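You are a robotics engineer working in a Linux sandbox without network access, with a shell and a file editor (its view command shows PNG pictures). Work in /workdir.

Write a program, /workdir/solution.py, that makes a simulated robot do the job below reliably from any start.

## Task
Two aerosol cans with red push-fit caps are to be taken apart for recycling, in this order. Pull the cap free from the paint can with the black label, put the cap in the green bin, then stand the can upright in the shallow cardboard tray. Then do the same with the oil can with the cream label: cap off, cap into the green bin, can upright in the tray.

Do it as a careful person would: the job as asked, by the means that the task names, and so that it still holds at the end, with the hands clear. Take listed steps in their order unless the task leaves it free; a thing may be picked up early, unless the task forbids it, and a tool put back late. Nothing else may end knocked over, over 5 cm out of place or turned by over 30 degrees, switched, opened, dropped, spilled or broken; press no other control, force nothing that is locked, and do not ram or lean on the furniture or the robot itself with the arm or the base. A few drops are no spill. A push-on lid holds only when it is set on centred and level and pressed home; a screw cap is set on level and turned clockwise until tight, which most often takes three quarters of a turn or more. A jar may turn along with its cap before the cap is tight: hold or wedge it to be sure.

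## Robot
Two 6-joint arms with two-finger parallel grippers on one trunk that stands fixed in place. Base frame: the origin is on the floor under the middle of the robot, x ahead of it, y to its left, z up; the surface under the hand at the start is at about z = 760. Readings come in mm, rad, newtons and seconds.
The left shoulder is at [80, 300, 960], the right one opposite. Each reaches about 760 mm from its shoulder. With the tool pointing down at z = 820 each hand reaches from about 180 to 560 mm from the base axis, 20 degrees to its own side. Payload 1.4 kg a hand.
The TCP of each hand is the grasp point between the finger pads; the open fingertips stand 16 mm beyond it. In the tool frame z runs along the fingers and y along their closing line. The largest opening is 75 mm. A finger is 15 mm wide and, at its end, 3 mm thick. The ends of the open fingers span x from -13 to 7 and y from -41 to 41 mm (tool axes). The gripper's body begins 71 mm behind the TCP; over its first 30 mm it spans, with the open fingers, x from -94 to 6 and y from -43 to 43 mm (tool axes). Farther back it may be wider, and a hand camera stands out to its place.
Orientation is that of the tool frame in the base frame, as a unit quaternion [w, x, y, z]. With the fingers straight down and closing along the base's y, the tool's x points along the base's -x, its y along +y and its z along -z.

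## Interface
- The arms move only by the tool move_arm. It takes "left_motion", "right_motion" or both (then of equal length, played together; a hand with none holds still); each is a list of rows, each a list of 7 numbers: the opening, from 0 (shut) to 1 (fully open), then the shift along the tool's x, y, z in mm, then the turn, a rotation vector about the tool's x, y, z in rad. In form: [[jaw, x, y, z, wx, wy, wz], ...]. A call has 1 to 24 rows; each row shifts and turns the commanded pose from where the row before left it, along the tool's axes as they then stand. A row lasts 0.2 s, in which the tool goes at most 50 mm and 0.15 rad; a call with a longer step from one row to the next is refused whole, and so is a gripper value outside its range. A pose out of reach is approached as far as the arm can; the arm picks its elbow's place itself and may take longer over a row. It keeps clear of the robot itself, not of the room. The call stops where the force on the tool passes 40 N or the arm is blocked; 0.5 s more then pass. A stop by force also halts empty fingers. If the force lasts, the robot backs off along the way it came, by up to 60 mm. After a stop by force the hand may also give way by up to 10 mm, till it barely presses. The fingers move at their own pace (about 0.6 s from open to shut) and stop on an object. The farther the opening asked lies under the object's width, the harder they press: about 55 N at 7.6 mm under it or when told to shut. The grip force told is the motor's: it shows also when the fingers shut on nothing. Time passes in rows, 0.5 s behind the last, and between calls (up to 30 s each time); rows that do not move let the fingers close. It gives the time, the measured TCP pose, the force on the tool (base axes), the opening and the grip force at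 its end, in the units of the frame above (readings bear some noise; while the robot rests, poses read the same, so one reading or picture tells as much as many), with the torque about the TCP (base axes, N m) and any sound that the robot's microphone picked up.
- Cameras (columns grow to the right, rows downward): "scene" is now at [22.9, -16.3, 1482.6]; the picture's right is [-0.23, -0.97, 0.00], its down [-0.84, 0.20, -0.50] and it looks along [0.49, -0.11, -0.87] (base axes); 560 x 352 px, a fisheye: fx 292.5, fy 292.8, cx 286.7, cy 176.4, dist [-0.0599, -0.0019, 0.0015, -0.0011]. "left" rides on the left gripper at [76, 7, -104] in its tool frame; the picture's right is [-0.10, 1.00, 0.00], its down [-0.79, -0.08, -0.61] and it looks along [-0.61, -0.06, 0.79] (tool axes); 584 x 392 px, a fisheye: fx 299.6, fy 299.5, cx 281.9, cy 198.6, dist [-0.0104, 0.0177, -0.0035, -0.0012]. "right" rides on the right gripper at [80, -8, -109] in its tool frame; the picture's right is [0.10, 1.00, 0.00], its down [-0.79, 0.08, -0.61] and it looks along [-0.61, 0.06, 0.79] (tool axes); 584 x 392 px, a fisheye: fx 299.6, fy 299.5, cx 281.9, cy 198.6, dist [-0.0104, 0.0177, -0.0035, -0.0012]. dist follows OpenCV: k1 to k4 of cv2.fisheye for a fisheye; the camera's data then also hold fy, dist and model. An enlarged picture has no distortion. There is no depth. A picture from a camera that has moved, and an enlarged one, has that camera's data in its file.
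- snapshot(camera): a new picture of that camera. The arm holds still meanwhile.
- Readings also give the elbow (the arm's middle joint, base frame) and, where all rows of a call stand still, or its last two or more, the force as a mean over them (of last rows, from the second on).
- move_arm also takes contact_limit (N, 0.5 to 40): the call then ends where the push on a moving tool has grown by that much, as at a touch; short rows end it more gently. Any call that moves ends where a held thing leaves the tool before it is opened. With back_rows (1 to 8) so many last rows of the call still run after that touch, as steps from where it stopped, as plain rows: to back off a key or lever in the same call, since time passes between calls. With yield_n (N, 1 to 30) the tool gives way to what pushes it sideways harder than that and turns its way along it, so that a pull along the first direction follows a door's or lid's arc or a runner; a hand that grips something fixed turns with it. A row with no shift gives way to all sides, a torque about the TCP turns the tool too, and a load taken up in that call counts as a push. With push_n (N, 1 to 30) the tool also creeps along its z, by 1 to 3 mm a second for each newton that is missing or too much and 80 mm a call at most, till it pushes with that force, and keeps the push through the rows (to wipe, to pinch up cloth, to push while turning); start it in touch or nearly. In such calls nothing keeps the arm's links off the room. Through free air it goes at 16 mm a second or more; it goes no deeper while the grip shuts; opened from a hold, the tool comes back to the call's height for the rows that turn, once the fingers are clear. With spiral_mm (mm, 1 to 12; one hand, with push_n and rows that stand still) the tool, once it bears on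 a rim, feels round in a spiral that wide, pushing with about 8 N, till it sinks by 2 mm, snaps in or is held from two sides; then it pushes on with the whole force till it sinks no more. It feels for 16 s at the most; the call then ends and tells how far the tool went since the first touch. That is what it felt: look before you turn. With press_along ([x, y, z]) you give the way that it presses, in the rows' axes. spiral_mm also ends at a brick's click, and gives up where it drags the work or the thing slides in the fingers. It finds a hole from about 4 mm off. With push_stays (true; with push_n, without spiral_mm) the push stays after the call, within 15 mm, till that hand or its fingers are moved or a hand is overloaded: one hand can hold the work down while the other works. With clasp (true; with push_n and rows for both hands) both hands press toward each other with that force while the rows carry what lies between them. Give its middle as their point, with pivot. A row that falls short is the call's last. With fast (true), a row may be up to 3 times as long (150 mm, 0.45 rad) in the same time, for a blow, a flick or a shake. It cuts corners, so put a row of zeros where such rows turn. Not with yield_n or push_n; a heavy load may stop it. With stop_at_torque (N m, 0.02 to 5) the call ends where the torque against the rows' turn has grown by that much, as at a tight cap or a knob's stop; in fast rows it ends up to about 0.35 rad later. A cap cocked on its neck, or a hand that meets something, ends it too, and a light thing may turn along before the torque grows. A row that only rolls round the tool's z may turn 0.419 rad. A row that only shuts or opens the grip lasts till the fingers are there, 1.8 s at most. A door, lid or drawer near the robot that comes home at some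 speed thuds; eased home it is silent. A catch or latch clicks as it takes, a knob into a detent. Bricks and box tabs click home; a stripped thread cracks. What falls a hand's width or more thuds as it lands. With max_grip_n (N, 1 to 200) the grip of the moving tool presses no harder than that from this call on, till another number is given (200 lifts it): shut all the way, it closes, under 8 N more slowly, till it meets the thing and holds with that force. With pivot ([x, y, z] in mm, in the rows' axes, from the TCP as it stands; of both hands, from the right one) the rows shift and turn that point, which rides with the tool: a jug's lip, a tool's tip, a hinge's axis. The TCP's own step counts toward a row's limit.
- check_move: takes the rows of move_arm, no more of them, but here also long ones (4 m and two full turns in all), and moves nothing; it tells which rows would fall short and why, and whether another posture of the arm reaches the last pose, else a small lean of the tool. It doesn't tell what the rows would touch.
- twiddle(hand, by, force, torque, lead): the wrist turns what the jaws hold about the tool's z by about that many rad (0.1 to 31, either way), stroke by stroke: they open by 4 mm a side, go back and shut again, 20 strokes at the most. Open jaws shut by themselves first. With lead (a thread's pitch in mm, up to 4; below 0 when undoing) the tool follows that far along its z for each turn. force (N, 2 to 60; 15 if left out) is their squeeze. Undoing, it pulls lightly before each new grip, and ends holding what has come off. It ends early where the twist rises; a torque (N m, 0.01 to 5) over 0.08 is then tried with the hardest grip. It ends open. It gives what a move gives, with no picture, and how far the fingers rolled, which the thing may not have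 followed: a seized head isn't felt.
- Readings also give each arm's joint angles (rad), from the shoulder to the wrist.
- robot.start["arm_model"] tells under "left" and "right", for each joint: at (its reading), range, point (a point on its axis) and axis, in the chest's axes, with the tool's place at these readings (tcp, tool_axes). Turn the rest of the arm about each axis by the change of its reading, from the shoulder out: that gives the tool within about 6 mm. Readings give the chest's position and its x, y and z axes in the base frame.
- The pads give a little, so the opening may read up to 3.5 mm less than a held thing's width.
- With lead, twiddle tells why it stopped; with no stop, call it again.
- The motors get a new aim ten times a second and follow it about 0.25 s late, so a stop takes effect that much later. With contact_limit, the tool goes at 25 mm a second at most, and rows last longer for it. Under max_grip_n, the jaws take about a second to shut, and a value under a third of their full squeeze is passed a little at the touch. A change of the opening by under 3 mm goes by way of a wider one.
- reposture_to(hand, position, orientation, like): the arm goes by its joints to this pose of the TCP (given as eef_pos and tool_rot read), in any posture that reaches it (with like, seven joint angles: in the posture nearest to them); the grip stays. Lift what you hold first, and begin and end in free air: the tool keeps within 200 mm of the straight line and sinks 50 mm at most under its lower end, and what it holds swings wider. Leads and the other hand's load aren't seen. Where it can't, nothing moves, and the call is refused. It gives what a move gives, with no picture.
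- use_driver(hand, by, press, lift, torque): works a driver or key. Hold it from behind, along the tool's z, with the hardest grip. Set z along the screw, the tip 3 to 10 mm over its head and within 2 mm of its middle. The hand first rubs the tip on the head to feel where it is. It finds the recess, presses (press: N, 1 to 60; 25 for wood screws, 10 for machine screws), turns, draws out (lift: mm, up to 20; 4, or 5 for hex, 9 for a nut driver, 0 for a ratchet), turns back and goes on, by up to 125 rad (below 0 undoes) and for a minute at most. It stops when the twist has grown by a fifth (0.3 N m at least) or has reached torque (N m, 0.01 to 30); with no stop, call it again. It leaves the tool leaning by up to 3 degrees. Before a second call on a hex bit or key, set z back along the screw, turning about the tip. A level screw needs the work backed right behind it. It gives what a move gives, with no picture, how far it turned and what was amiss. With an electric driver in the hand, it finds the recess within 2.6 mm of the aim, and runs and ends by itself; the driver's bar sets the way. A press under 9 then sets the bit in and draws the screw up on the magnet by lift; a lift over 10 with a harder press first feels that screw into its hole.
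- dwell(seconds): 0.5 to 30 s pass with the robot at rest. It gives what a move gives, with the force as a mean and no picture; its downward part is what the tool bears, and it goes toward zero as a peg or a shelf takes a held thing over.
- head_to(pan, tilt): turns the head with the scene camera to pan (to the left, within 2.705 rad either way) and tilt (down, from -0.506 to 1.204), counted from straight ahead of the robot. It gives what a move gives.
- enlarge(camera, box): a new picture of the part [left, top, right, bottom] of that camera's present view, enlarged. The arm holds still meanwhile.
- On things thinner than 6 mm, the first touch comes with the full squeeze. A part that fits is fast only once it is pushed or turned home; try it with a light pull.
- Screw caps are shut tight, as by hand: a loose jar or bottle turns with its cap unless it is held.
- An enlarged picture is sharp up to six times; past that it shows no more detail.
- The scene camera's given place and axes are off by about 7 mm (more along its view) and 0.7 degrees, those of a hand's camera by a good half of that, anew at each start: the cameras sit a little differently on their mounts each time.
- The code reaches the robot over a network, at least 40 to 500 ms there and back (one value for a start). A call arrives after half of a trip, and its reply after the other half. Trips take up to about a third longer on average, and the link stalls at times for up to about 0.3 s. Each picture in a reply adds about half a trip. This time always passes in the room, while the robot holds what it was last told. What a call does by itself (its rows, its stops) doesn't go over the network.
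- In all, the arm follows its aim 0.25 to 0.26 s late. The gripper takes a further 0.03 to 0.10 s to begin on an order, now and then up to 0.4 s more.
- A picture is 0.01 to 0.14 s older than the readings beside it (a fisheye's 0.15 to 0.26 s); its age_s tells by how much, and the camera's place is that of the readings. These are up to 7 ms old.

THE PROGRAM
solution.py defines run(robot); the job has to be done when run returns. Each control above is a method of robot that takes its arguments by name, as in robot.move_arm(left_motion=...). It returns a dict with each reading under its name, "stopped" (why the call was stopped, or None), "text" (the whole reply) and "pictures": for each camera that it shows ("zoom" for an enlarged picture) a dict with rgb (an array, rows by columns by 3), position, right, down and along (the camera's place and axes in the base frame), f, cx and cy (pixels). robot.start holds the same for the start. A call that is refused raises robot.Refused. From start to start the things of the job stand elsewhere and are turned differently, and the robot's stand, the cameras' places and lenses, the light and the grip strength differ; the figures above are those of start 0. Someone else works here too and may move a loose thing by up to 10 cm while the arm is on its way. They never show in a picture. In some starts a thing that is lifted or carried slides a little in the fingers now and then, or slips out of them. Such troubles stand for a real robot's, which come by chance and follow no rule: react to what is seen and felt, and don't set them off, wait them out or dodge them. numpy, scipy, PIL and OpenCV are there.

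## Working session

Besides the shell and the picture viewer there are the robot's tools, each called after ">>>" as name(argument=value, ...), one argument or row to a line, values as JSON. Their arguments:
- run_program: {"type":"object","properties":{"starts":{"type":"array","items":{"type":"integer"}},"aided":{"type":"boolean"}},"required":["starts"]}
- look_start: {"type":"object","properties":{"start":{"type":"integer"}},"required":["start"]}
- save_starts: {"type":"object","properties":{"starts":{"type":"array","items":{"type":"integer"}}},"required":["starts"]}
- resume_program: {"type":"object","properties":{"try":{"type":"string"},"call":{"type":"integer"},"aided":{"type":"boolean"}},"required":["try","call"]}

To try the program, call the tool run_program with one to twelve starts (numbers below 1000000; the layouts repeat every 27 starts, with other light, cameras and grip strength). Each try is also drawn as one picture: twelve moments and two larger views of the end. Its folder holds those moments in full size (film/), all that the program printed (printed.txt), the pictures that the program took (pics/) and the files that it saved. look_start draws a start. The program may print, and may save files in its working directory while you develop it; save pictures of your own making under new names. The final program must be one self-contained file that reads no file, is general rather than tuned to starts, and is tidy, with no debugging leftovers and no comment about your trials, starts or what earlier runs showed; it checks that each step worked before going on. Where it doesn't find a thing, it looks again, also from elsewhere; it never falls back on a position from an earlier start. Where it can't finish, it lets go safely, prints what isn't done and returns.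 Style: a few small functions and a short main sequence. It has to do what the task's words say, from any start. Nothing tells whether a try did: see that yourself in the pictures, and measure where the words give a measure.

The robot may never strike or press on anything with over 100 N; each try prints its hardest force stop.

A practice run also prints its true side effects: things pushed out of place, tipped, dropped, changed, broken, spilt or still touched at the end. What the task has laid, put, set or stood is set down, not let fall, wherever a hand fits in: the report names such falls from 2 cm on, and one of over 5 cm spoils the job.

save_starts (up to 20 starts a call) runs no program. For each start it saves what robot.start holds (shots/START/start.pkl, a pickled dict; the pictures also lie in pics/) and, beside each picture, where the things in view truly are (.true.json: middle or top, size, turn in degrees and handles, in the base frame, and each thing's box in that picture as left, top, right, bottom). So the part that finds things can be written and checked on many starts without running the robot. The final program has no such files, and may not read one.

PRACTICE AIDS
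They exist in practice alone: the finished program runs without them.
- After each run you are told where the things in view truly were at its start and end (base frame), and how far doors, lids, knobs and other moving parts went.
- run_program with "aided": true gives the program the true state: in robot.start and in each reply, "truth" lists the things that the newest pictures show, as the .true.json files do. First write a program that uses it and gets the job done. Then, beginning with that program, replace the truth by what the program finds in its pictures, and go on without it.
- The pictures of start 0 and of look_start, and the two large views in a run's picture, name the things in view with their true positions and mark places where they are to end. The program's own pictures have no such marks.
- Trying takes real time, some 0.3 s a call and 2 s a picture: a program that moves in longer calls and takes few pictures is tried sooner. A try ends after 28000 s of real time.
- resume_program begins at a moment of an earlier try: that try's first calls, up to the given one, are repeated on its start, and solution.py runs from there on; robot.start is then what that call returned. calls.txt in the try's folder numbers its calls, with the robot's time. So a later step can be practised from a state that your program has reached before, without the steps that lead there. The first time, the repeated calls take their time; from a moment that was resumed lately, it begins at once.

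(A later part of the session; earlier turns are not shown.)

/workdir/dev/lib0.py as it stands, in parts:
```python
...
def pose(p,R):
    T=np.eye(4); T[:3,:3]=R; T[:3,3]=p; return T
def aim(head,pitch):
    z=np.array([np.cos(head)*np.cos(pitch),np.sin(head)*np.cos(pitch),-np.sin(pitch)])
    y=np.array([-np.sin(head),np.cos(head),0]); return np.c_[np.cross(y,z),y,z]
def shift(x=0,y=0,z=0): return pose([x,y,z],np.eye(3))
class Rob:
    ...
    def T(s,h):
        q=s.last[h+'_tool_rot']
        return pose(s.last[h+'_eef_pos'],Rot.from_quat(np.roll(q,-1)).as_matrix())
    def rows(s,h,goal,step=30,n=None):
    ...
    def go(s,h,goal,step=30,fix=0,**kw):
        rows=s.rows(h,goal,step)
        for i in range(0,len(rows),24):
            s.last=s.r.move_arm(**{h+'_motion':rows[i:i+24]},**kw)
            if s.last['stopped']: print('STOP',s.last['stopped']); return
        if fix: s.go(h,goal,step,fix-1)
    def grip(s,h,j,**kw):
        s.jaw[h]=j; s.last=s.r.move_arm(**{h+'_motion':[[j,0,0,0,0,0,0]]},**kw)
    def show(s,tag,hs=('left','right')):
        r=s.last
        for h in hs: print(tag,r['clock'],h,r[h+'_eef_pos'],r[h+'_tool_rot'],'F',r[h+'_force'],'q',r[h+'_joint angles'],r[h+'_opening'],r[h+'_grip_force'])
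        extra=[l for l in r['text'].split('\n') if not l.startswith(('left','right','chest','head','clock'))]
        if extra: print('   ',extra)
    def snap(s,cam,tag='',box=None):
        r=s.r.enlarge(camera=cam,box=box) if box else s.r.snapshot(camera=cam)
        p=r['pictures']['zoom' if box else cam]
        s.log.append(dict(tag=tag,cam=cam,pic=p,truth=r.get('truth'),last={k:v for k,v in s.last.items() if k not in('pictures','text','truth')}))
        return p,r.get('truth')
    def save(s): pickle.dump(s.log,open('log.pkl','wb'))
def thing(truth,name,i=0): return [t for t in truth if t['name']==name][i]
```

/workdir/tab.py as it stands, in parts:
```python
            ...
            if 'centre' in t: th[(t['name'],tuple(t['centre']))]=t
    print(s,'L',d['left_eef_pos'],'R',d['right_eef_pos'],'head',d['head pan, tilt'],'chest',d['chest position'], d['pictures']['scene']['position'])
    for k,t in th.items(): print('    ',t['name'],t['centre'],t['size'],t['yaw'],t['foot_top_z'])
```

>>> run_program(
  starts=[18,45,23],
  aided=true,
)

```text
start 18: the program ran to its end; ended at 46 s after 57 calls; force stops 0; side effects: none; picture: runs/005_start18/film.png
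truly, at the start (base frame, mm): spray can middle [437.0, -199.0, 849.0], turned -3.0 degrees; lid middle [437.0, -199.0, 933.0], turned -3.0 degrees; bin green top [450.0, -11.0, 764.0], turned 0.0 degrees; small cardboard tray middle [740.0, -11.0, 796.0], turned -90.0 degrees; penetrating oil can middle [435.0, 201.0, 841.0], turned -151.0 degrees; lid middle [435.0, 201.0, 913.0], turned -151.0 degrees; parts bin middle [450.0, -11.0, 822.0], turned 0.0 degrees
truly, at the end (base frame, mm): spray can middle [437.0, -199.0, 849.0], turned -3.0 degrees; lid middle [437.0, -199.0, 933.0], turned -3.0 degrees; bin green top [450.0, -11.0, 764.0], turned 0.0 degrees; small cardboard tray middle [740.0, -11.0, 796.0], turned -90.0 degrees; penetrating oil can middle [435.0, 201.0, 841.0], turned -151.0 degrees; lid middle [435.0, 201.0, 913.0], turned -151.0 degrees; parts bin middle [450.0, -11.0, 822.0], turned 0.0 degrees
80 70 3.8 right [426.3, -201.8, 1008.9] [0.091, -0.131, 0.987, 0.014] F [-5.7, -1.6, -2.4] q [0.262, 0.436, 0.0, 1.159, 1.36, 1.567, -0.002] 75.0 0.0
60 110 7.0 right [382.7, -214.3, 1030.3] [0.254, -0.126, 0.959, 0.032] F [2.3, 1.1, 3.6] q [0.26, -0.061, 0.0, 1.721, 0.963, 1.571, -0.002] 75.0 0.1
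60 70 9.1 right [402.6, -208.6, 996.7] [0.257, -0.126, 0.957, 0.035] F [-4.2, -0.7, -2.1] q [0.26, 0.0, 0.0, 1.801, 0.815, 1.569, -0.002] 75.0 0.1
45 110 12.4 right [361.4, -219.1, 1015.6] [0.38, -0.121, 0.916, 0.05] F [2.5, 0.0, 2.6] q [0.264, -0.384, 0.0, 2.15, 0.59, 1.573, 0.0] 75.0 0.1
45 70 14.5 right [388.8, -210.7, 985.5] [0.38, -0.121, 0.916, 0.049] F [1.4, -0.9, 1.8] q [0.265, -0.262, 0.0, 2.185, 0.433, 1.574, 0.002] 75.0 0.1
25 110 17.8 right [340.4, -226.0, 983.6] [0.532, -0.109, 0.837, 0.071] F [1.7, 1.5, 2.4] q [0.255, -0.749, 0.0, 2.672, 0.086, 1.566, 0.0] 75.0 0.1
25 70 20.0 right [375.2, -215.4, 965.2] [0.533, -0.112, 0.836, 0.069] F [-2.1, -1.5, -0.1] q [0.264, -0.52, 0.0, 2.665, -0.138, 1.573, -0.003] 75.0 0.1
80 70 26.3 left [422.9, 204.3, 980.3] [0.083, 0.129, 0.988, -0.012] F [5.3, -1.4, 1.7] q [0.257, 0.419, 0.0, 1.299, 1.257, 1.567, -0.002] 75.0 0.0
60 110 29.4 left [380.9, 215.1, 1010.7] [0.26, 0.124, 0.957, -0.033] F [2.0, 0.9, 2.9] q [0.26, -0.089, 0.0, 1.831, 0.869, 1.574, 0.002] 75.0 0.0
60 70 31.5 left [401.5, 209.4, 972.8] [0.256, 0.125, 0.958, -0.033] F [-3.1, 1.5, 0.1] q [0.26, 0.002, 0.0, 1.892, 0.726, 1.573, 0.0] 75.0 0.1
45 110 34.7 left [359.2, 221.2, 992.7] [0.382, 0.12, 0.915, -0.052] F [2.1, -0.9, 1.7] q [0.255, -0.398, 0.0, 2.25, 0.499, 1.564, -0.003] 75.0 0.2
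45 70 36.8 left [386.1, 214.4, 958.9] [0.374, 0.118, 0.919, -0.047] F [-2.9, 0.7, -1.6] q [0.258, -0.251, 0.0, 2.278, 0.342, 1.574, 0.0] 75.0 0.0
25 110 40.1 left [339.0, 226.3, 962.1] [0.536, 0.107, 0.834, -0.07] F [-1.1, -1.2, 1.9] q [0.258, -0.744, 0.0, 2.765, -0.024, 1.571, 0.002] 75.0 0.2
25 70 42.4 left [375.2, 216.5, 946.5] [0.536, 0.109, 0.834, -0.07] F [-2.3, 1.4, -1.6] q [0.26, -0.482, 0.0, 2.733, -0.251, 1.571, 0.0] 75.0 0.1

start 45: the program ran to its end; ended at 55 s after 57 calls; force stops 0; side effects: none; picture: runs/005_start45/film.png
truly, at the start (base frame, mm): spray can middle [437.0, -199.0, 849.0], turned -3.0 degrees; lid middle [437.0, -199.0, 933.0], turned -3.0 degrees; bin green top [450.0, -11.0, 764.0], turned 0.0 degrees; small cardboard tray middle [740.0, -11.0, 796.0], turned -90.0 degrees; penetrating oil can middle [435.0, 201.0, 841.0], turned -151.0 degrees; lid middle [435.0, 201.0, 913.0], turned -151.0 degrees; parts bin middle [450.0, -11.0, 822.0], turned 0.0 degrees
truly, at the end (base frame, mm): spray can middle [437.0, -199.0, 849.0], turned -3.0 degrees; lid middle [437.0, -199.0, 933.0], turned -3.0 degrees; bin green top [450.0, -11.0, 764.0], turned 0.0 degrees; small cardboard tray middle [740.0, -11.0, 796.0], turned -90.0 degrees; penetrating oil can middle [435.0, 201.0, 841.0], turned -151.0 degrees; lid middle [435.0, 201.0, 913.0], turned -151.0 degrees; parts bin middle [450.0, -11.0, 822.0], turned 0.0 degrees
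80 70 4.2 right [425.5, -201.8, 1007.4] [0.088, -0.13, 0.988, 0.013] F [0.3, 0.2, 2.0] q [0.262, 0.44, 0.0, 1.159, 1.363, 1.567, -0.002] 75.0 0.0
60 110 8.0 right [384.2, -213.4, 1029.9] [0.252, -0.125, 0.959, 0.033] F [3.9, 1.3, 2.0] q [0.262, -0.054, 0.0, 1.717, 0.963, 1.573, 0.0] 75.0 0.1
60 70 10.6 right [402.8, -208.1, 996.5] [0.258, -0.125, 0.957, 0.034] F [0.9, 0.4, 2.1] q [0.262, -0.002, 0.0, 1.803, 0.813, 1.573, 0.002] 75.0 0.0
45 110 14.3 right [361.6, -219.3, 1015.1] [0.379, -0.122, 0.916, 0.051] F [0.9, 0.2, 1.0] q [0.26, -0.382, 0.0, 2.149, 0.59, 1.567, -0.002] 75.0 0.1
45 70 16.9 right [389.4, -212.2, 986.1] [0.381, -0.118, 0.916, 0.05] F [-0.7, -0.2, 1.0] q [0.26, -0.265, 0.0, 2.187, 0.431, 1.571, 0.002] 75.0 0.0
25 110 20.8 right [339.3, -224.8, 982.0] [0.533, -0.112, 0.836, 0.071] F [2.8, -0.3, -0.1] q [0.26, -0.754, 0.0, 2.681, 0.079, 1.566, -0.002] 75.0 0.0
25 70 23.5 right [375.8, -216.2, 965.8] [0.531, -0.109, 0.837, 0.069] F [-2.5, 0.0, -1.9] q [0.26, -0.518, 0.0, 2.658, -0.129, 1.573, 0.0] 75.0 0.1
80 70 30.7 left [423.5, 204.6, 981.2] [0.084, 0.129, 0.988, -0.014] F [5.8, -0.7, 2.1] q [0.255, 0.421, 0.0, 1.293, 1.26, 1.566, -0.002] 75.0 0.1
60 110 34.8 left [380.5, 214.8, 1010.7] [0.26, 0.125, 0.957, -0.032] F [2.9, -1.4, 2.4] q [0.264, -0.089, 0.0, 1.831, 0.869, 1.576, 0.003] 75.0 0.0
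60 70 37.5 left [401.2, 209.3, 975.0] [0.258, 0.124, 0.957, -0.035] F [-1.1, -1.1, 2.1] q [0.258, -0.005, 0.0, 1.892, 0.728, 1.569, 0.002] 75.0 0.1
45 110 41.3 left [358.4, 220.7, 991.0] [0.378, 0.12, 0.917, -0.051] F [1.5, -1.8, 1.6] q [0.255, -0.394, 0.0, 2.25, 0.504, 1.564, -0.003] 75.0 0.0
45 70 43.9 left [388.2, 213.4, 964.4] [0.382, 0.12, 0.915, -0.05] F [-0.6, -0.8, 2.1] q [0.257, -0.26, 0.0, 2.272, 0.339, 1.569, -0.002] 75.0 0.0
25 110 48.2 left [337.9, 227.1, 959.9] [0.531, 0.109, 0.838, -0.068] F [1.1, -1.0, 0.6] q [0.258, -0.74, 0.0, 2.761, -0.009, 1.574, 0.0] 75.0 0.1
25 70 50.8 left [374.7, 217.4, 944.3] [0.533, 0.108, 0.836, -0.068] F [-3.2, -0.2, -0.1] q [0.257, -0.478, 0.0, 2.735, -0.251, 1.571, 0.0] 75.0 0.1

start 23: the program ran to its end; ended at 44 s after 57 calls; force stops 0; side effects: none; picture: runs/005_start23/film.png
truly, at the start (base frame, mm): spray can middle [495.0, -218.0, 849.0], turned -154.0 degrees; lid middle [495.0, -218.0, 933.0], turned -154.0 degrees; bin green top [411.0, 52.0, 764.0], turned 14.0 degrees; small cardboard tray middle [794.0, 37.0, 796.0], turned 107.0 degrees; penetrating oil can middle [470.0, 238.0, 841.0], turned -105.0 degrees; lid middle [470.0, 238.0, 913.0], turned -105.0 degrees; parts bin middle [411.0, 52.0, 822.0], turned 14.0 degrees
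truly, at the end (base frame, mm): spray can middle [495.0, -218.0, 849.0], turned -154.0 degrees; lid middle [495.0, -218.0, 933.0], turned -154.0 degrees; bin green top [411.0, 52.0, 764.0], turned 14.0 degrees; small cardboard tray middle [794.0, 37.0, 796.0], turned 107.0 degrees; penetrating oil can middle [470.0, 238.0, 841.0], turned -105.0 degrees; lid middle [470.0, 238.0, 913.0], turned -105.0 degrees; parts bin middle [411.0, 52.0, 822.0], turned 14.0 degrees
80 70 4.2 right [481.8, -220.7, 1012.5] [0.097, -0.086, 0.992, 0.009] F [-5.1, -1.3, -2.2] q [0.185, 0.714, 0.0, 0.702, 1.531, 1.573, 0.012] 75.0 0.1
60 110 7.1 right [439.8, -228.8, 1029.0] [0.254, -0.091, 0.963, 0.025] F [3.9, -0.9, 0.7] q [0.185, 0.14, 0.0, 1.52, 0.965, 1.567, -0.002] 75.0 0.0
60 70 9.1 right [460.7, -223.9, 996.5] [0.257, -0.091, 0.962, 0.024] F [0.4, -0.4, 2.9] q [0.188, 0.206, 0.0, 1.571, 0.841, 1.571, 0.0] 75.0 0.0
45 110 12.0 right [417.2, -232.4, 1012.9] [0.382, -0.084, 0.92, 0.034] F [2.8, 0.5, 2.3] q [0.188, -0.183, 0.0, 2.018, 0.52, 1.574, 0.002] 75.0 0.0
45 70 14.0 right [444.7, -227.3, 984.6] [0.378, -0.087, 0.921, 0.036] F [-6.3, -0.7, -3.3] q [0.187, -0.059, 0.0, 2.018, 0.403, 1.569, -0.002] 75.0 0.1
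25 110 17.1 right [396.8, -237.1, 984.4] [0.537, -0.078, 0.838, 0.05] F [0.2, 0.6, 1.1] q [0.185, -0.469, 0.0, 2.564, -0.093, 1.573, 0.0] 75.0 0.1
25 70 19.1 right [432.9, -228.9, 966.0] [0.534, -0.08, 0.84, 0.05] F [-3.3, -0.2, -1.7] q [0.188, -0.26, 0.0, 2.51, -0.243, 1.571, 0.0] 75.0 0.2
80 70 25.4 left [458.5, 239.6, 983.7] [0.088, 0.073, 0.993, -0.008] F [-3.4, 0.5, -1.4] q [0.148, 0.538, 0.0, 1.11, 1.316, 1.567, 0.002] 75.0 0.0
60 110 28.3 left [414.1, 246.9, 1009.2] [0.257, 0.075, 0.963, -0.019] F [3.4, 0.1, 2.5] q [0.148, 0.019, 0.0, 1.731, 0.871, 1.569, -0.005] 75.0 0.0
60 70 30.3 left [434.5, 243.3, 972.5] [0.261, 0.071, 0.963, -0.018] F [-5.6, 1.8, -1.2] q [0.152, 0.093, 0.0, 1.801, 0.721, 1.574, 0.002] 75.0 0.1
45 110 33.2 left [391.9, 249.7, 990.0] [0.38, 0.068, 0.922, -0.03] F [3.0, -1.3, 1.2] q [0.15, -0.283, 0.0, 2.182, 0.461, 1.571, 0.003] 75.0 0.0
45 70 35.1 left [420.6, 245.6, 962.9] [0.382, 0.071, 0.921, -0.028] F [-2.3, 0.9, 0.1] q [0.15, -0.154, 0.0, 2.194, 0.314, 1.571, -0.003] 75.0 0.1
25 110 38.1 left [370.5, 252.7, 961.5] [0.537, 0.064, 0.84, -0.038] F [0.6, 0.8, 2.7] q [0.155, -0.583, 0.0, 2.71, -0.124, 1.576, -0.002] 75.0 0.1
25 70 40.1 left [409.2, 246.9, 944.6] [0.539, 0.063, 0.839, -0.041] F [-1.1, 0.3, -2.1] q [0.152, -0.332, 0.0, 2.66, -0.328, 1.573, 0.002] 75.0 0.0
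```

```bash
cd /workdir; ls runs/005_start18; cat > dev/vis.py <<'E'
import numpy as np,cv2,pickle
def project(pic,P):
    P=np.asarray(P,float); d=P-pic['position']
    x,y,z=d@pic['right'],d@pic['down'],d@pic['along']
    if 'dist' in pic:
        r=np.hypot(x,y)+1e-9; t=np.arctan2(r,z); k=pic['dist']; t2=t*t
        s=t*(1+t2*(k[0]+t2*(k[1]+t2*(k[2]+t2*k[3]))))/r
    else: s=1/z
    return np.stack([pic['cx']+pic['f']*x*s,pic['cy']+pic.get('fy',pic['f'])*y*s],-1)
def ring(c,z,r=33,n=40):
    a=np.linspace(0,2*np.pi,n); return np.c_[c[0]+r*np.cos(a),c[1]+r*np.sin(a),np.full(n,z)]
def draw(im,uv,col):
    cv2.polylines(im,[np.round(np.clip(uv,-3000,3000)*8).astype(np.int32)],False,col,1,cv2.LINE_AA,3)
def sheet(ims,cols,scale=1):
    h=max(i.shape[0] for i in ims); w=max(i.shape[1] for i in ims)
    ims=[cv2.copyMakeBorder(i,0,h-i.shape[0],0,w-i.shape[1],0) for i in ims]
    while len(ims)%cols: ims.append(np.zeros_like(ims[0]))
    o=np.vstack([np.hstack(ims[i:i+cols]) for i in range(0,len(ims),cols)])
    return cv2.resize(o,None,fx=scale,fy=scale,interpolation=cv2.INTER_AREA)
E
cat > dev/v1.py <<'E'
from vis import *
import sys
from scipy.spatial.transform import Rotation as Rot
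log=pickle.load(open(sys.argv[1]+'/log.pkl','rb')); ims=[]
for e in log:
    p=e['pic']; im=p['rgb'][:,:,::-1].copy()
    for t in e['truth']:
        if t['name']=='lid':
            for z in t['foot_top_z']+[760]: draw(im,project(p,ring(t['centre'],z)),(0,255,0))
    h=e['cam']; R=Rot.from_quat(np.roll(e['last'][h+'_tool_rot'],-1)).as_matrix(); c=np.array(e['last'][h+'_eef_pos']); w=e['last'][h+'_opening']/2
    for sg in(-1,1): draw(im,project(p,c+np.array([[7,sg*w,-20],[7,sg*w,16],[-7,sg*w,16],[-7,sg*w,-20]])@R.T),(255,255,0))
    cv2.putText(im,e['cam']+e['tag'],(5,25),0,0.8,(0,255,255),2); ims.append(im)
cv2.imwrite('/workdir/pics/a.png',sheet(ims,4,0.8))
E
cd dev; python3 v1.py ../runs/005_start18
```

```text
calls.txt
film
film.png
log.pkl
pics
printed.txt
solution.py
```

View /workdir/pics/a.png

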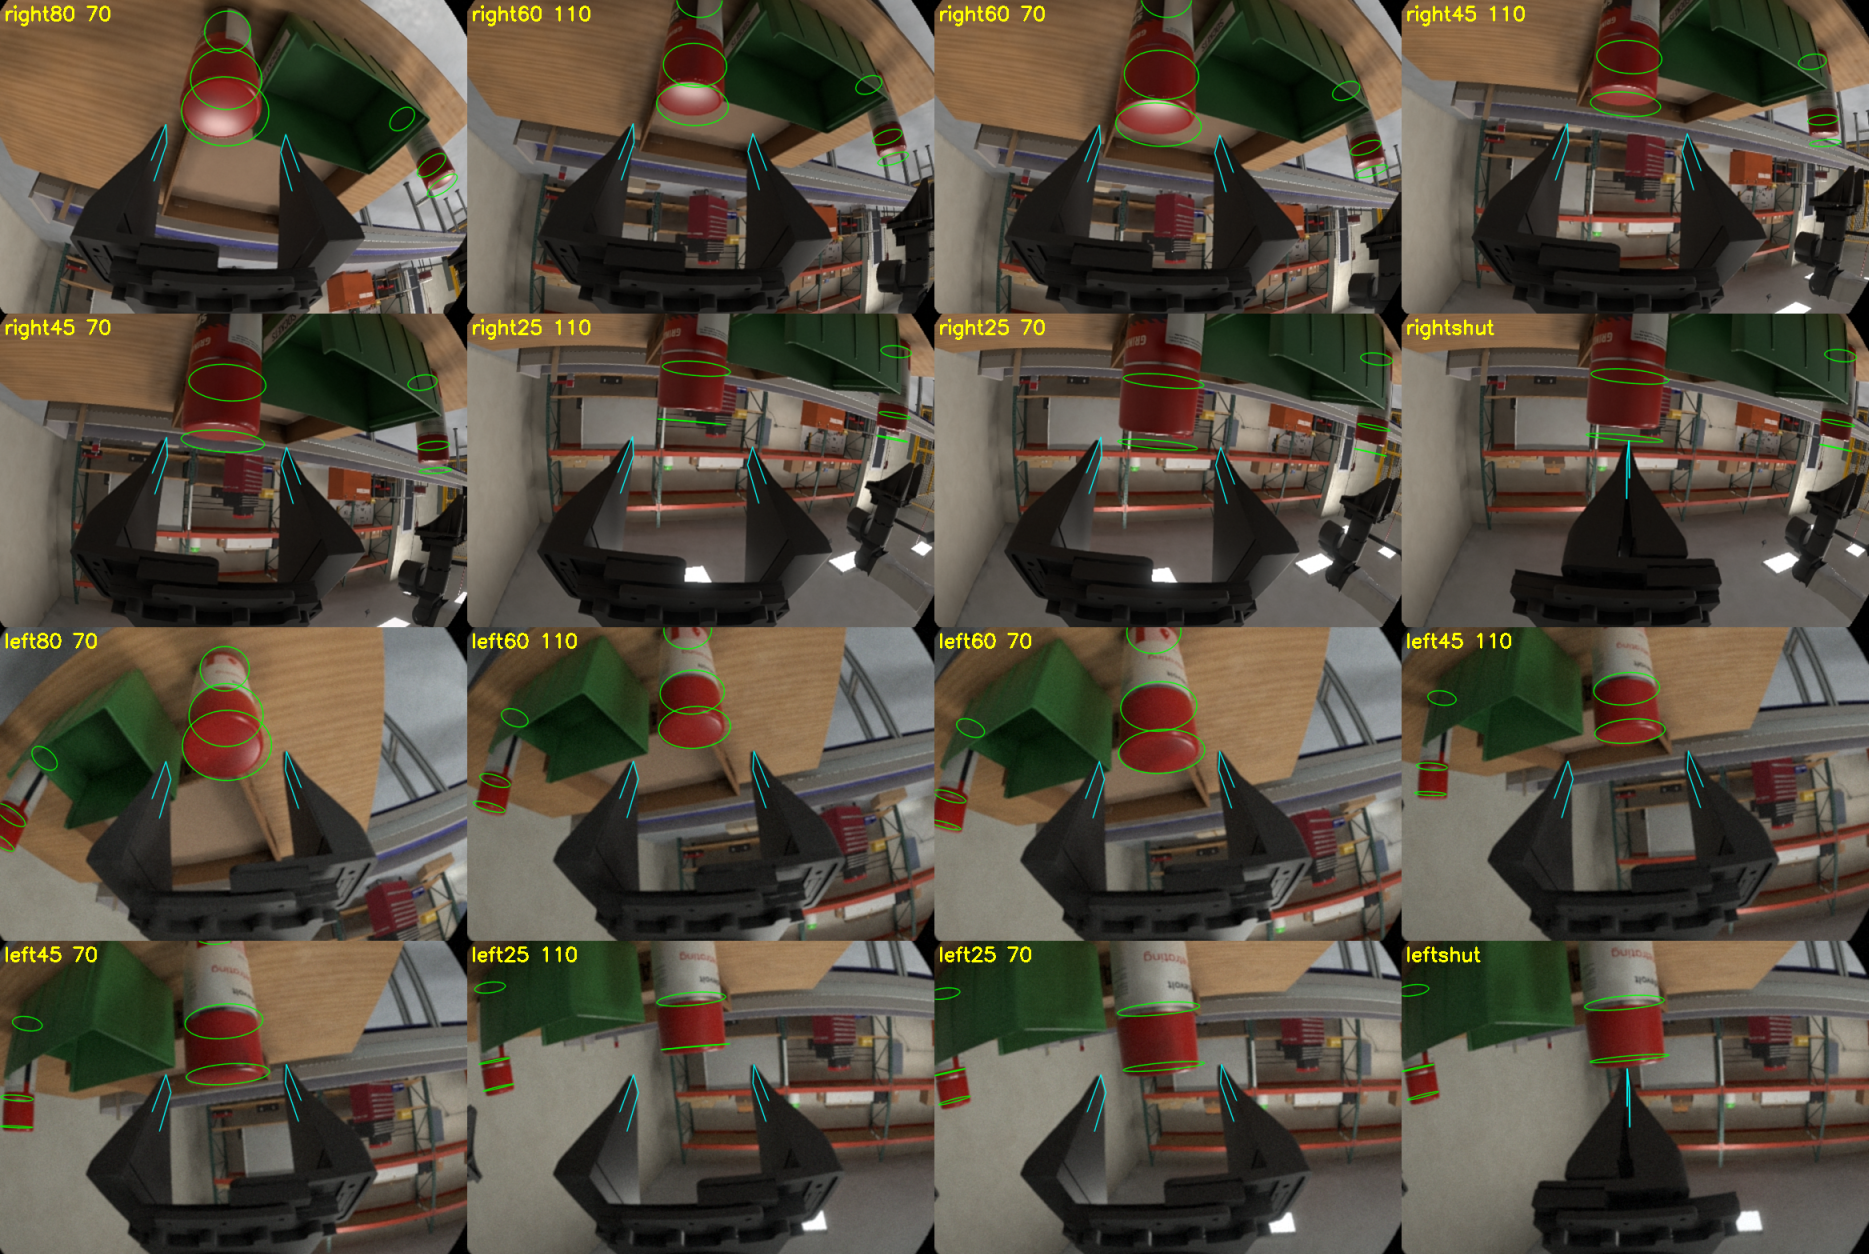

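```bash
cd /workdir/dev; cat > e2.py <<'E'
def run(robot):
    b=Rob(robot); tr=robot.start['truth']
    f=open('out.txt','w')
    def P(*a): print(*a,file=f,flush=True)
    def st(tag):
        r=b.last; t=r['truth']
        P(tag,r['clock'],r['stopped'],[(h[0],r[h+'_eef_pos'],r[h+'_force'],r[h+'_opening'],r[h+'_grip_force']) for h in('left','right')],[l for l in r['text'].split('\n') if not l.startswith(('left','right','chest','head','clock'))])
        P('      ',[(x['name'],x['centre'],x['tilt']) for x in t if x['name'] in('spray can','lid')][:2])
    b.last=robot.move_arm(left_motion=[[1,0,0,-30,0,0,0]]*4,right_motion=[[1,0,0,-30,0,0,0]]*4)
    b.go('left',pose([300,350,1050],aim(0,0.5)))
    b.last=robot.head_to(pan=0,tilt=0.85)
    c=np.array(thing(tr,'spray can')['centre']); c[2]=959-25-4
    head=np.arctan2(c[1]+300,c[0]-60)
    G=pose(c,aim(head,np.radians(45)))@shift(y=-1.5)
    b.go('right',G@shift(z=-80),fix=1); b.go('right',G,step=10,fix=1); b.snap('right','pre'); st('at')
    b.grip('right',0); st('grip'); b.snap('right','grip')
    U=shift(z=150)@G
    b.go('right',U,step=15); b.snap('scene'); st('up')
    H=pose([400,0,1080],aim(np.radians(41),np.radians(45)))
    b.go('right',H,fix=1); b.snap('scene'); b.last=robot.dwell(seconds=0.5); st('hand')
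    b.snap('right','held')
    c=np.array(thing(b.last['truth'],'spray can')['centre']); c[2]+=25
    L=pose(c,aim(np.radians(-41),np.radians(10)))
    b.go('left',L@shift(z=-90),fix=1); b.snap('left','pre'); b.go('left',L@shift(z=-3),step=10,fix=1); b.snap('left','at'); st('lat')
    b.grip('left',0); st('lgrip'); b.snap('left','grip'); b.snap('scene','',[200,80,380,260])
    for i in range(14):
        b.go('right',shift(z=4)@b.T('right'))
        b.snap('scene','',[200,80,380,260]) if i%3==2 else None
        st('pull%d'%i)
    b.snap('left','end'); b.snap('right','end')
    b.save()
E
cat lib0.py e2.py > ../solution.py
cat > v2.py <<'E'
from vis import *
import sys
log=pickle.load(open(sys.argv[1]+'/log.pkl','rb')); ims=[]
sel=eval(sys.argv[2]) if len(sys.argv)>2 else range(len(log))
for i in sel:
    e=log[i];p=e['pic']; im=p['rgb'][:,:,::-1].copy()
    im=cv2.resize(im,None,fx=392/im.shape[0],fy=392/im.shape[0],interpolation=cv2.INTER_AREA)[:,:584].copy()
    cv2.putText(im,f"{i} {e['cam']} {e['tag']}",(5,25),0,0.8,(0,255,255),2); ims.append(im)
cv2.imwrite('/workdir/pics/a.png',sheet(ims,4,0.7))
E
```

```text
(no output)
```

>>> run_program(
  starts=[18],
  aided=true,
)

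```text
start 18: the program ran to its end; ended at 44 s after 46 calls; force stops 0; side effects: spray paint tipped; spray paint/cap is still touched; spray paint was dropped, not set down; spray can was let fall 13 cm into its place; picture: runs/006_start18/film.png
truly, at the start (base frame, mm): spray can middle [437.0, -199.0, 849.0], turned -3.0 degrees; lid middle [437.0, -199.0, 933.0], turned -3.0 degrees; bin green top [450.0, -11.0, 764.0], turned 0.0 degrees; small cardboard tray middle [740.0, -11.0, 796.0], turned -90.0 degrees; penetrating oil can middle [435.0, 201.0, 841.0], turned -151.0 degrees; lid middle [435.0, 201.0, 913.0], turned -151.0 degrees; parts bin middle [450.0, -11.0, 822.0], turned 0.0 degrees
truly, at the end (base frame, mm): spray can middle [469.0, -41.0, 797.0], turned 30.0 degrees; lid middle [407.0, 8.0, 1149.0], turned 23.0 degrees; bin green top [465.0, -14.0, 764.0], turned -1.0 degrees; small cardboard tray middle [740.0, -11.0, 796.0], turned -90.0 degrees; penetrating oil can middle [435.0, 201.0, 841.0], turned -151.0 degrees; parts bin middle [465.0, -14.0, 822.0], turned -1.0 degrees
STOP stopped in row 1 (left hand): the held thing left the tool; the commanded pose is now the measured one
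```

```bash
cd /workdir/dev; cat ../runs/006_start18/out.txt; python3 v2.py ../runs/006_start18
```

```text
at 11.4 None [('l', [299.8, 348.8, 1051.3], [2.0, -1.4, 1.8], 75.0, 0.3), ('r', [437.1, -200.5, 929.8], [-3.8, -1.1, -0.4], 75.0, 0.1)] []
       [('spray can', [437.0, -199.0, 849.0], 0), ('lid', [437.0, -199.0, 933.0], 0)]
grip 13.2 None [('l', [299.7, 348.8, 1051.1], [1.0, -0.7, 2.4], 75.0, 0.1), ('r', [438.4, -200.5, 930.2], [-3.0, -1.0, -1.1], 64.7, 50.0)] []
       [('spray can', [437.0, -198.0, 849.0], 0), ('lid', [437.0, -198.0, 933.0], 0)]
up 16.1 None [('l', [299.6, 348.9, 1050.9], [0.8, -0.6, 2.6], 75.0, 0.0), ('r', [428.4, -202.5, 1063.4], [-4.8, -1.5, -8.6], 64.7, 50.0)] []
       [('spray can', [421.0, -203.0, 981.0], 5), ('lid', [427.0, -200.0, 1065.0], 5)]
hand 20.5 None [('l', [299.6, 348.9, 1050.7], [0.1, -0.8, 1.5], 75.0, 0.1), ('r', [400.2, -0.4, 1079.7], [-0.6, -1.7, -3.6], 64.7, 50.3)] []
       [('spray can', [395.0, 4.0, 995.0], 2), ('lid', [395.0, 8.0, 1079.0], 2)]
lat 27.7 None [('l', [391.8, 6.3, 1021.8], [-7.2, 6.2, -0.7], 74.8, 0.1), ('r', [412.7, -15.3, 1080.0], [1.4, -4.4, -3.7], 64.6, 50.0)] []
       [('spray can', [412.0, -16.0, 996.0], 4), ('lid', [410.0, -10.0, 1079.0], 4)]
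lgrip 29.4 None [('l', [392.0, 4.1, 1022.4], [-7.3, 5.3, 0.3], 60.2, 50.6), ('r', [414.2, -15.1, 1080.9], [0.9, -4.9, -3.7], 64.6, 50.1)] []
       [('spray can', [414.0, -16.0, 997.0], 4), ('lid', [412.0, -10.0, 1080.0], 4)]
pull0 30.7 None [('l', [391.9, 4.0, 1022.5], [-6.1, 5.5, 0.3], 60.2, 49.6), ('r', [414.3, -15.2, 1081.2], [0.9, -4.6, -5.6], 64.7, 49.9)] []
       [('spray can', [414.0, -16.0, 997.0], 4), ('lid', [412.0, -10.0, 1080.0], 4)]
pull1 32.1 stopped in row 1 (left hand): the held thing left the tool; the commanded pose is now the measured one [('l', [392.5, 7.6, 1009.3], [1.0, 0.7, 0.9], 0.0, 38.5), ('r', [411.0, -1.3, 1097.8], [-1.1, -1.8, -1.3], 64.7, 49.7)] ['heard: pop', 'stopped in row 1 (left hand): the held thing left the tool; the commanded pose is now the measured one']
       [('spray can', [482.0, -52.0, 856.0], 34), ('lid', [408.0, 5.0, 1098.0], 3)]
pull2 32.9 None [('l', [392.4, 7.4, 1009.6], [0.6, -0.2, -0.2], 0.0, 37.9), ('r', [410.6, -1.3, 1099.6], [-5.7, -6.5, -7.3], 64.7, 49.8)] []
       [('spray can', [476.0, -37.0, 797.0], 90), ('lid', [407.0, 5.0, 1100.0], 3)]
pull3 34.0 None [('l', [392.4, 7.3, 1009.7], [0.8, 0.0, 0.7], 0.0, 38.1), ('r', [410.7, -0.1, 1107.0], [-1.4, -0.8, -2.8], 64.7, 50.1)] []
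       [('spray can', [469.0, -41.0, 797.0], 90), ('lid', [407.0, 7.0, 1108.0], 3)]
pull4 34.8 None [('l', [392.3, 7.3, 1009.7], [-0.3, 0.4, 0.8], 0.0, 38.4), ('r', [410.2, -0.7, 1111.1], [-2.7, -3.8, -5.0], 64.7, 49.4)] []
       [('spray can', [469.0, -41.0, 797.0], 90), ('lid', [406.0, 6.0, 1112.0], 3)]
pull5 35.7 None [('l', [392.3, 7.3, 1009.7], [0.4, 0.6, 0.4], 0.0, 38.5), ('r', [410.9, 0.3, 1114.9], [-3.5, -4.1, -4.8], 64.7, 49.7)] []
       [('spray can', [469.0, -41.0, 797.0], 90), ('lid', [407.0, 7.0, 1115.0], 3)]
pull6 36.7 None [('l', [392.3, 7.2, 1009.7], [-0.1, 0.3, 0.2], 0.0, 38.2), ('r', [410.5, -0.4, 1119.0], [-4.0, -3.8, -4.1], 64.7, 49.7)] []
       [('spray can', [469.0, -41.0, 797.0], 90), ('lid', [407.0, 7.0, 1120.0], 3)]
pull7 37.6 None [('l', [392.3, 7.2, 1009.7], [-0.5, 1.1, 1.1], 0.0, 38.0), ('r', [410.8, -0.0, 1123.1], [-5.2, -4.7, -7.3], 64.7, 49.8)] []
       [('spray can', [469.0, -41.0, 797.0], 90), ('lid', [407.0, 7.0, 1124.0], 3)]
pull8 38.4 None [('l', [392.3, 7.2, 1009.7], [0.5, -0.2, 0.2], 0.0, 38.3), ('r', [410.2, 0.2, 1126.9], [-2.3, -3.3, -5.0], 64.7, 50.4)] []
       [('spray can', [469.0, -41.0, 797.0], 90), ('lid', [406.0, 7.0, 1127.0], 3)]
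pull9 39.6 None [('l', [392.3, 7.1, 1009.7], [-0.3, 0.5, 0.3], 0.0, 38.1), ('r', [410.9, 0.3, 1131.0], [-3.1, -3.0, -4.0], 64.7, 49.8)] []
       [('spray can', [469.0, -41.0, 797.0], 90), ('lid', [407.0, 8.0, 1132.0], 3)]
pull10 40.4 None [('l', [392.2, 7.1, 1009.7], [0.3, 0.4, -0.4], 0.0, 37.7), ('r', [410.6, 0.3, 1135.5], [-4.1, -4.5, -4.9], 64.7, 50.1)] []
       [('spray can', [469.0, -41.0, 797.0], 90), ('lid', [407.0, 8.0, 1136.0], 3)]
pull11 41.4 None [('l', [392.2, 7.1, 1009.7], [0.8, 0.4, 0.3], 0.0, 38.7), ('r', [410.8, 0.2, 1139.9], [-4.4, -4.3, -4.4], 64.7, 49.5)] []
       [('spray can', [469.0, -41.0, 797.0], 90), ('lid', [407.0, 8.0, 1141.0], 3)]
pull12 42.5 None [('l', [392.2, 7.1, 1009.7], [0.1, 0.0, 0.0], 0.0, 38.1), ('r', [410.3, -0.3, 1144.1], [-6.0, -4.9, -8.3], 64.7, 50.1)] []
       [('spray can', [469.0, -41.0, 797.0], 90), ('lid', [406.0, 7.0, 1145.0], 3)]
pull13 43.3 None [('l', [392.1, 6.9, 1009.9], [0.3, 0.4, 1.1], 0.0, 38.6), ('r', [410.8, 0.0, 1148.1], [-3.5, -4.4, -4.9], 64.7, 49.9)] []
       [('spray can', [469.0, -41.0, 797.0], 90), ('lid', [407.0, 8.0, 1149.0], 3)]
```

View /workdir/pics/a.png

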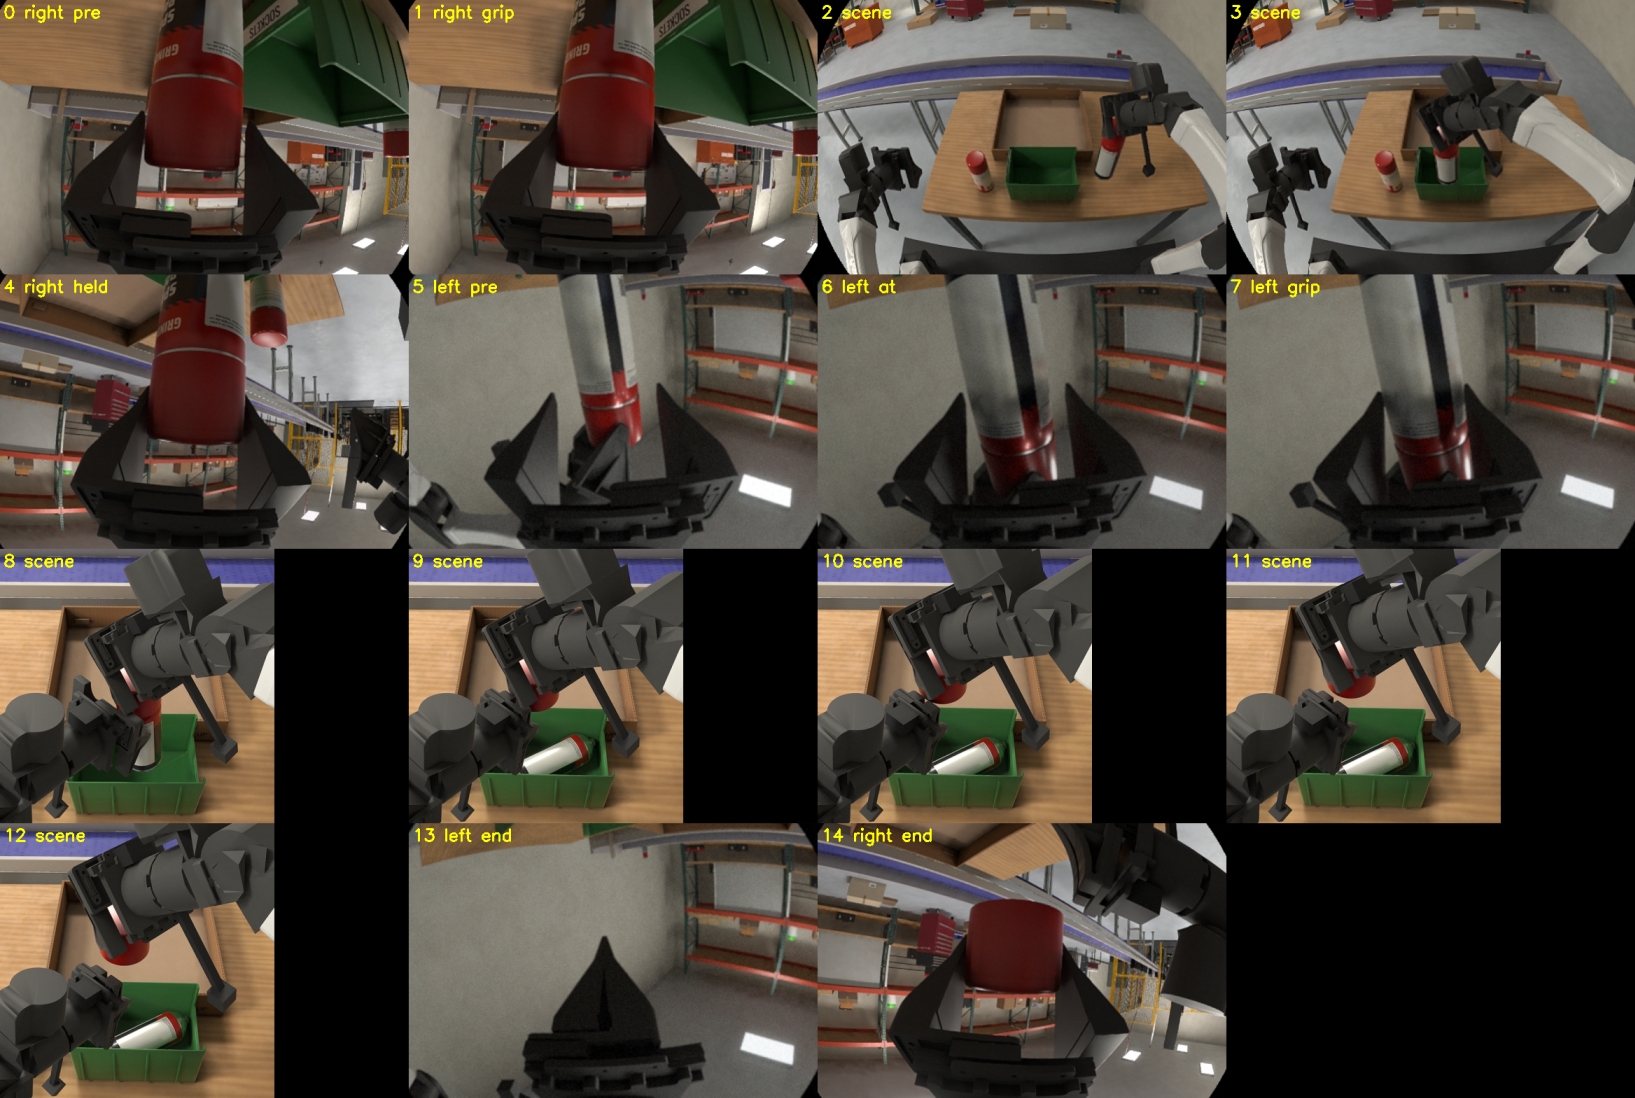

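```bash
cd /workdir/dev; cat > e3.py <<'E'
def run(robot):
    b=Rob(robot)
    b.last=robot.move_arm(left_motion=[[1,0,0,-30,0,0,0]]*4,right_motion=[[1,0,0,-30,0,0,0]]*4)
    b.go('left',pose([300,450,1050],aim(0.5,0.5)))
    b.last=robot.head_to(pan=-0.3,tilt=0.65)
    p,_=b.snap('scene')
    b.go('right',pose([400,-250,1100],aim(0,0.5)))
    c=np.array([520,-150,1130.]); v=c-p['position']; v/=np.linalg.norm(v)
    head=np.arctan2(v[1],v[0]); el=np.arcsin(-v[2])
    R=aim(head,el-np.pi/2)
    rz=lambda a:Rot.from_rotvec([0,0,a]).as_matrix()
    for tag,c2,R2 in(('x',c+[0,0,70],R),('y',c+[0,0,70],R@rz(np.pi/2)),('-y',c+[0,0,70],R@rz(-np.pi/2))):
        b.go('right',pose(c2,R2),fix=1); b.show(tag,['right'])
        b.snap('scene',tag,[170,40,390,260])
    b.save()
E
cat lib0.py e3.py > ../solution.py
cat > v3.py <<'E'
from vis import *
import sys
from scipy.spatial.transform import Rotation as Rot
log=pickle.load(open(sys.argv[1]+'/log.pkl','rb')); ims=[]
for e in log[1:]:
    p=dict(e['pic']); S=1.6
    im=cv2.resize((255*(p['rgb'][:,:,::-1]/255.)**0.6).astype(np.uint8),None,fx=S,fy=S,interpolation=cv2.INTER_CUBIC)
    R=Rot.from_quat(np.roll(e['last']['right_tool_rot'],-1)).as_matrix(); c=np.array(e['last']['right_eef_pos'])
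    def pt(a,z): return [-44,a,z] if e['tag']=='x' else [a,0,z]
    for a in range(-120,121,20):
        uv=project(p,c+np.array([pt(a,-260),pt(a,20)])@R.T)*S; draw(im,uv,(0,255,0) if a==0 else (255,200,0)); cv2.putText(im,str(a),tuple(uv[1].astype(int)),0,0.35,(0,0,255),1)
    for z in range(-260,21,20):
        uv=project(p,c+np.array([pt(-120,z),pt(120,z)])@R.T)*S; draw(im,uv,(0,255,0) if z==0 else (255,200,0)); cv2.putText(im,str(z),tuple(uv[1].astype(int)),0,0.4,(0,0,255),1)
    ims.append(im)
cv2.imwrite('/workdir/pics/a.png',sheet(ims[:2],2,1))
E
```

```text
(no output)
```

>>> run_program(
  starts=[18],
)

```text
start 18: the program ran to its end; ended at 16 s after 14 calls; force stops 0; side effects: none; picture: runs/007_start18/film.png
truly, at the start (base frame, mm): spray can middle [437.0, -199.0, 849.0], turned -3.0 degrees; lid middle [437.0, -199.0, 933.0], turned -3.0 degrees; bin green top [450.0, -11.0, 764.0], turned 0.0 degrees; small cardboard tray middle [740.0, -11.0, 796.0], turned -90.0 degrees; penetrating oil can middle [435.0, 201.0, 841.0], turned -151.0 degrees; lid middle [435.0, 201.0, 913.0], turned -151.0 degrees; parts bin middle [450.0, -11.0, 822.0], turned 0.0 degrees
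truly, at the end (base frame, mm): spray can middle [437.0, -199.0, 849.0], turned -3.0 degrees; lid middle [437.0, -199.0, 933.0], turned -3.0 degrees; bin green top [450.0, -11.0, 764.0], turned 0.0 degrees; small cardboard tray middle [740.0, -11.0, 796.0], turned -90.0 degrees; penetrating oil can middle [435.0, 201.0, 841.0], turned -151.0 degrees; lid middle [435.0, 201.0, 913.0], turned -151.0 degrees; parts bin middle [450.0, -11.0, 822.0], turned 0.0 degrees
x 11.5 right [491.1, -175.7, 1175.2] [0.868, 0.029, 0.487, -0.093] F [-2.1, -1.9, -0.8] q [0.518, 0.094, 0.0, 2.323, -1.517, 2.14, -0.452] 75.0 0.1
y 13.8 right [499.4, -170.1, 1181.8] [0.882, 0.073, 0.465, 0.037] F [0.2, 0.9, -1.0] q [0.466, 0.096, 0.0, 2.321, -1.522, 2.042, -0.152] 75.0 0.0
-y 15.9 right [500.5, -170.1, 1189.9] [0.883, 0.043, 0.466, -0.047] F [-2.6, -2.8, 1.2] q [0.497, 0.115, 0.0, 2.272, -1.518, 2.087, -0.358] 75.0 0.1
```

```bash
cd /workdir/dev; cat > kin.py <<'E'
import numpy as np
MOUNT = {'left': np.array([60., 300., 960.]), 'right': np.array([60., -300., 960.])}
UPPER, FORE, CRANK, WRIST = 264.0, 252.3, 0.2402, 73.8
KNUCKLE = np.array([-44.0, 0.0, -166.6])
LOW = np.array([-2.5, -1.50, 0.30, -1.50, -1.50, -2.0])
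HIGH = np.array([2.5, 2.0, 3.0, 1.50, 1.50, 2.0])
def ik(hand, T):
    R = T[..., :3, :3]
    w = T[..., :3, 3] + R @ KNUCKLE - MOUNT[hand]
    yaw = np.arctan2(w[..., 1], w[..., 0])
    out = np.stack([np.cos(yaw), np.sin(yaw), 0 * yaw], -1)
    side = np.stack([-np.sin(yaw), np.cos(yaw), 0 * yaw], -1)
    z = R[..., 2]
    swing = np.arcsin(np.clip((z * side).sum(-1), -1, 1))
    pitch = np.arctan2((z * out).sum(-1), z[..., 2]) % (2 * np.pi)
    roll = np.arctan2((R[..., 0] * side).sum(-1), (R[..., 1] * side).sum(-1))
    r = np.hypot(w[..., 0], w[..., 1]) - 20 - WRIST * np.sin(pitch)
    h = w[..., 2] - WRIST * np.cos(pitch)
    bend = np.arccos(np.clip((r * r + h * h - UPPER ** 2 - FORE ** 2) / (2 * UPPER * FORE), -1, 1))
    lift = np.arctan2(r, h) - np.arctan2(FORE * np.sin(bend), UPPER + FORE * np.cos(bend))
    return np.stack([yaw, lift, bend + CRANK, pitch - lift - bend - CRANK, swing, roll], -1)
def slack(q): return np.minimum(q-LOW,HIGH-q).min(-1)
E
python3 -c "
from kin import *; from lib0 import *
import glob
for f in glob.glob('../runs/00[57]*/log.pkl'):
  for e in pickle.load(open(f,'rb'))[::5]:
    for h in ('left','right'):
      l=e['last']; T=pose(l[h+'_eef_pos'],Rot.from_quat(np.roll(l[h+'_tool_rot'],-1)).as_matrix())
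      q=np.array(l[h+'_joint angles'])[[0,1,3,4,5,6]]; q[4]-=np.pi/2
      if f.endswith('007_start18/log.pkl') or '23' in f: print(h,(ik(h,T)*100).round(1),(q*100).round(1))
rz=lambda a:Rot.from_rotvec([0,0,a]).as_matrix()
for a in np.radians([-135,-90,-45,0,45,90,135,180]): print(a,ik('right',pose([450,30,1100],aim(np.radians(80),0.15)@rz(a))))
"
```

```text
left [ 59.8 -72.  233.7  46.2  -8.3   5. ] [-59.7 -71.9 233.7  46.1  -8.2  -4.9]
right [ -0.5  43.8 119.8 151.   -0.2  -0.3] [ -0.5  43.8 119.7 151.    0.2  -0.3]
left [  0.4   8.3 165.4 143.3   0.6   0.6] [ -0.5   8.4 165.3 143.3   0.5  -0.7]
right [ 18.5  71.5  69.9 153.2  -0.1   1.2] [ 18.5  71.4  70.2 153.1   0.2   1.2]
left [  0.4   8.3 165.  143.4   0.6   0.6] [ -0.3   8.4 165.1 143.3   0.5  -0.7]
right [ 18.4 -47.  256.5  -9.2   0.2  -0.1] [ 18.5 -46.9 256.4  -9.3   0.2   0. ]
left [-15.2   9.1 180.2  71.9   0.5  -0.3] [ 15.2   9.3 180.1  72.1   0.3   0.2]
right [ 18.9 -30.4 252.  -22.5  -0.7   0.3] [ 18.8 -30.4 251.9 -22.3   0.7   0.2]
left [-14.8 -39.4 266.5 -27.2  -0.2  -0.1] [ 14.8 -39.3 266.3 -27.1  -0.2   0. ]
right [ 18.8 -30.4 251.9 -22.2  -0.6   0.1] [ 18.8 -30.4 252.  -22.3   0.7   0.2]
-2.356194490192345 [ 0.47  0.19  2.06 -0.43  0.91 -2.55]
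-1.5707963267948966 [ 0.5   0.12  2.01 -0.33  0.88 -1.75]
-0.7853981633974483 [ 0.49  0.14  1.86 -0.19  0.89 -0.97]
0.0 [ 0.45  0.23  1.7  -0.11  0.93 -0.21]
0.7853981633974483 [ 0.4   0.33  1.62 -0.11  0.98  0.56]
1.5707963267948966 [ 0.38  0.38  1.66 -0.2   1.    1.33]
2.356194490192345 [ 0.38  0.37  1.81 -0.33  1.    2.12]
3.141592653589793 [ 0.42  0.3   1.97 -0.44  0.96  2.92]
```

```bash
cd /workdir/dev; cat > e3.py <<'E'
def run(robot):
    b=Rob(robot)
    b.last=robot.move_arm(left_motion=[[1,0,0,-30,0,0,0]]*4,right_motion=[[1,0,0,-30,0,0,0]]*4)
    b.go('left',pose([300,450,1050],aim(0.5,0.5)))
    b.last=robot.head_to(pan=-0.1,tilt=0.7)
    p,_=b.snap('scene')
    b.go('right',pose([400,-250,1100],aim(0,0.5)))
    c=np.array([500,-50,1100.]); v=c-p['position']; v/=np.linalg.norm(v)
    z=np.cross([0,0,1],v); z/=np.linalg.norm(z)
    R=np.c_[v,np.cross(z,v),z]
    rz=lambda a:Rot.from_rotvec([0,0,a]).as_matrix()
    for tag,R2 in(('x',R),('y',R@rz(np.pi/2))):
        G=pose(c+z*70,R2)
        if slack(ik('right',G))<0: G=pose(c+z*70,R@rz(-np.pi/2))
        print(ik('right',G))
        b.go('right',G,fix=1)
        b.snap('scene',tag,[200,70,410,280])
    b.save()
E
cat lib0.py kin.py e3.py > ../solution.py
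```

```text
(no output)
```

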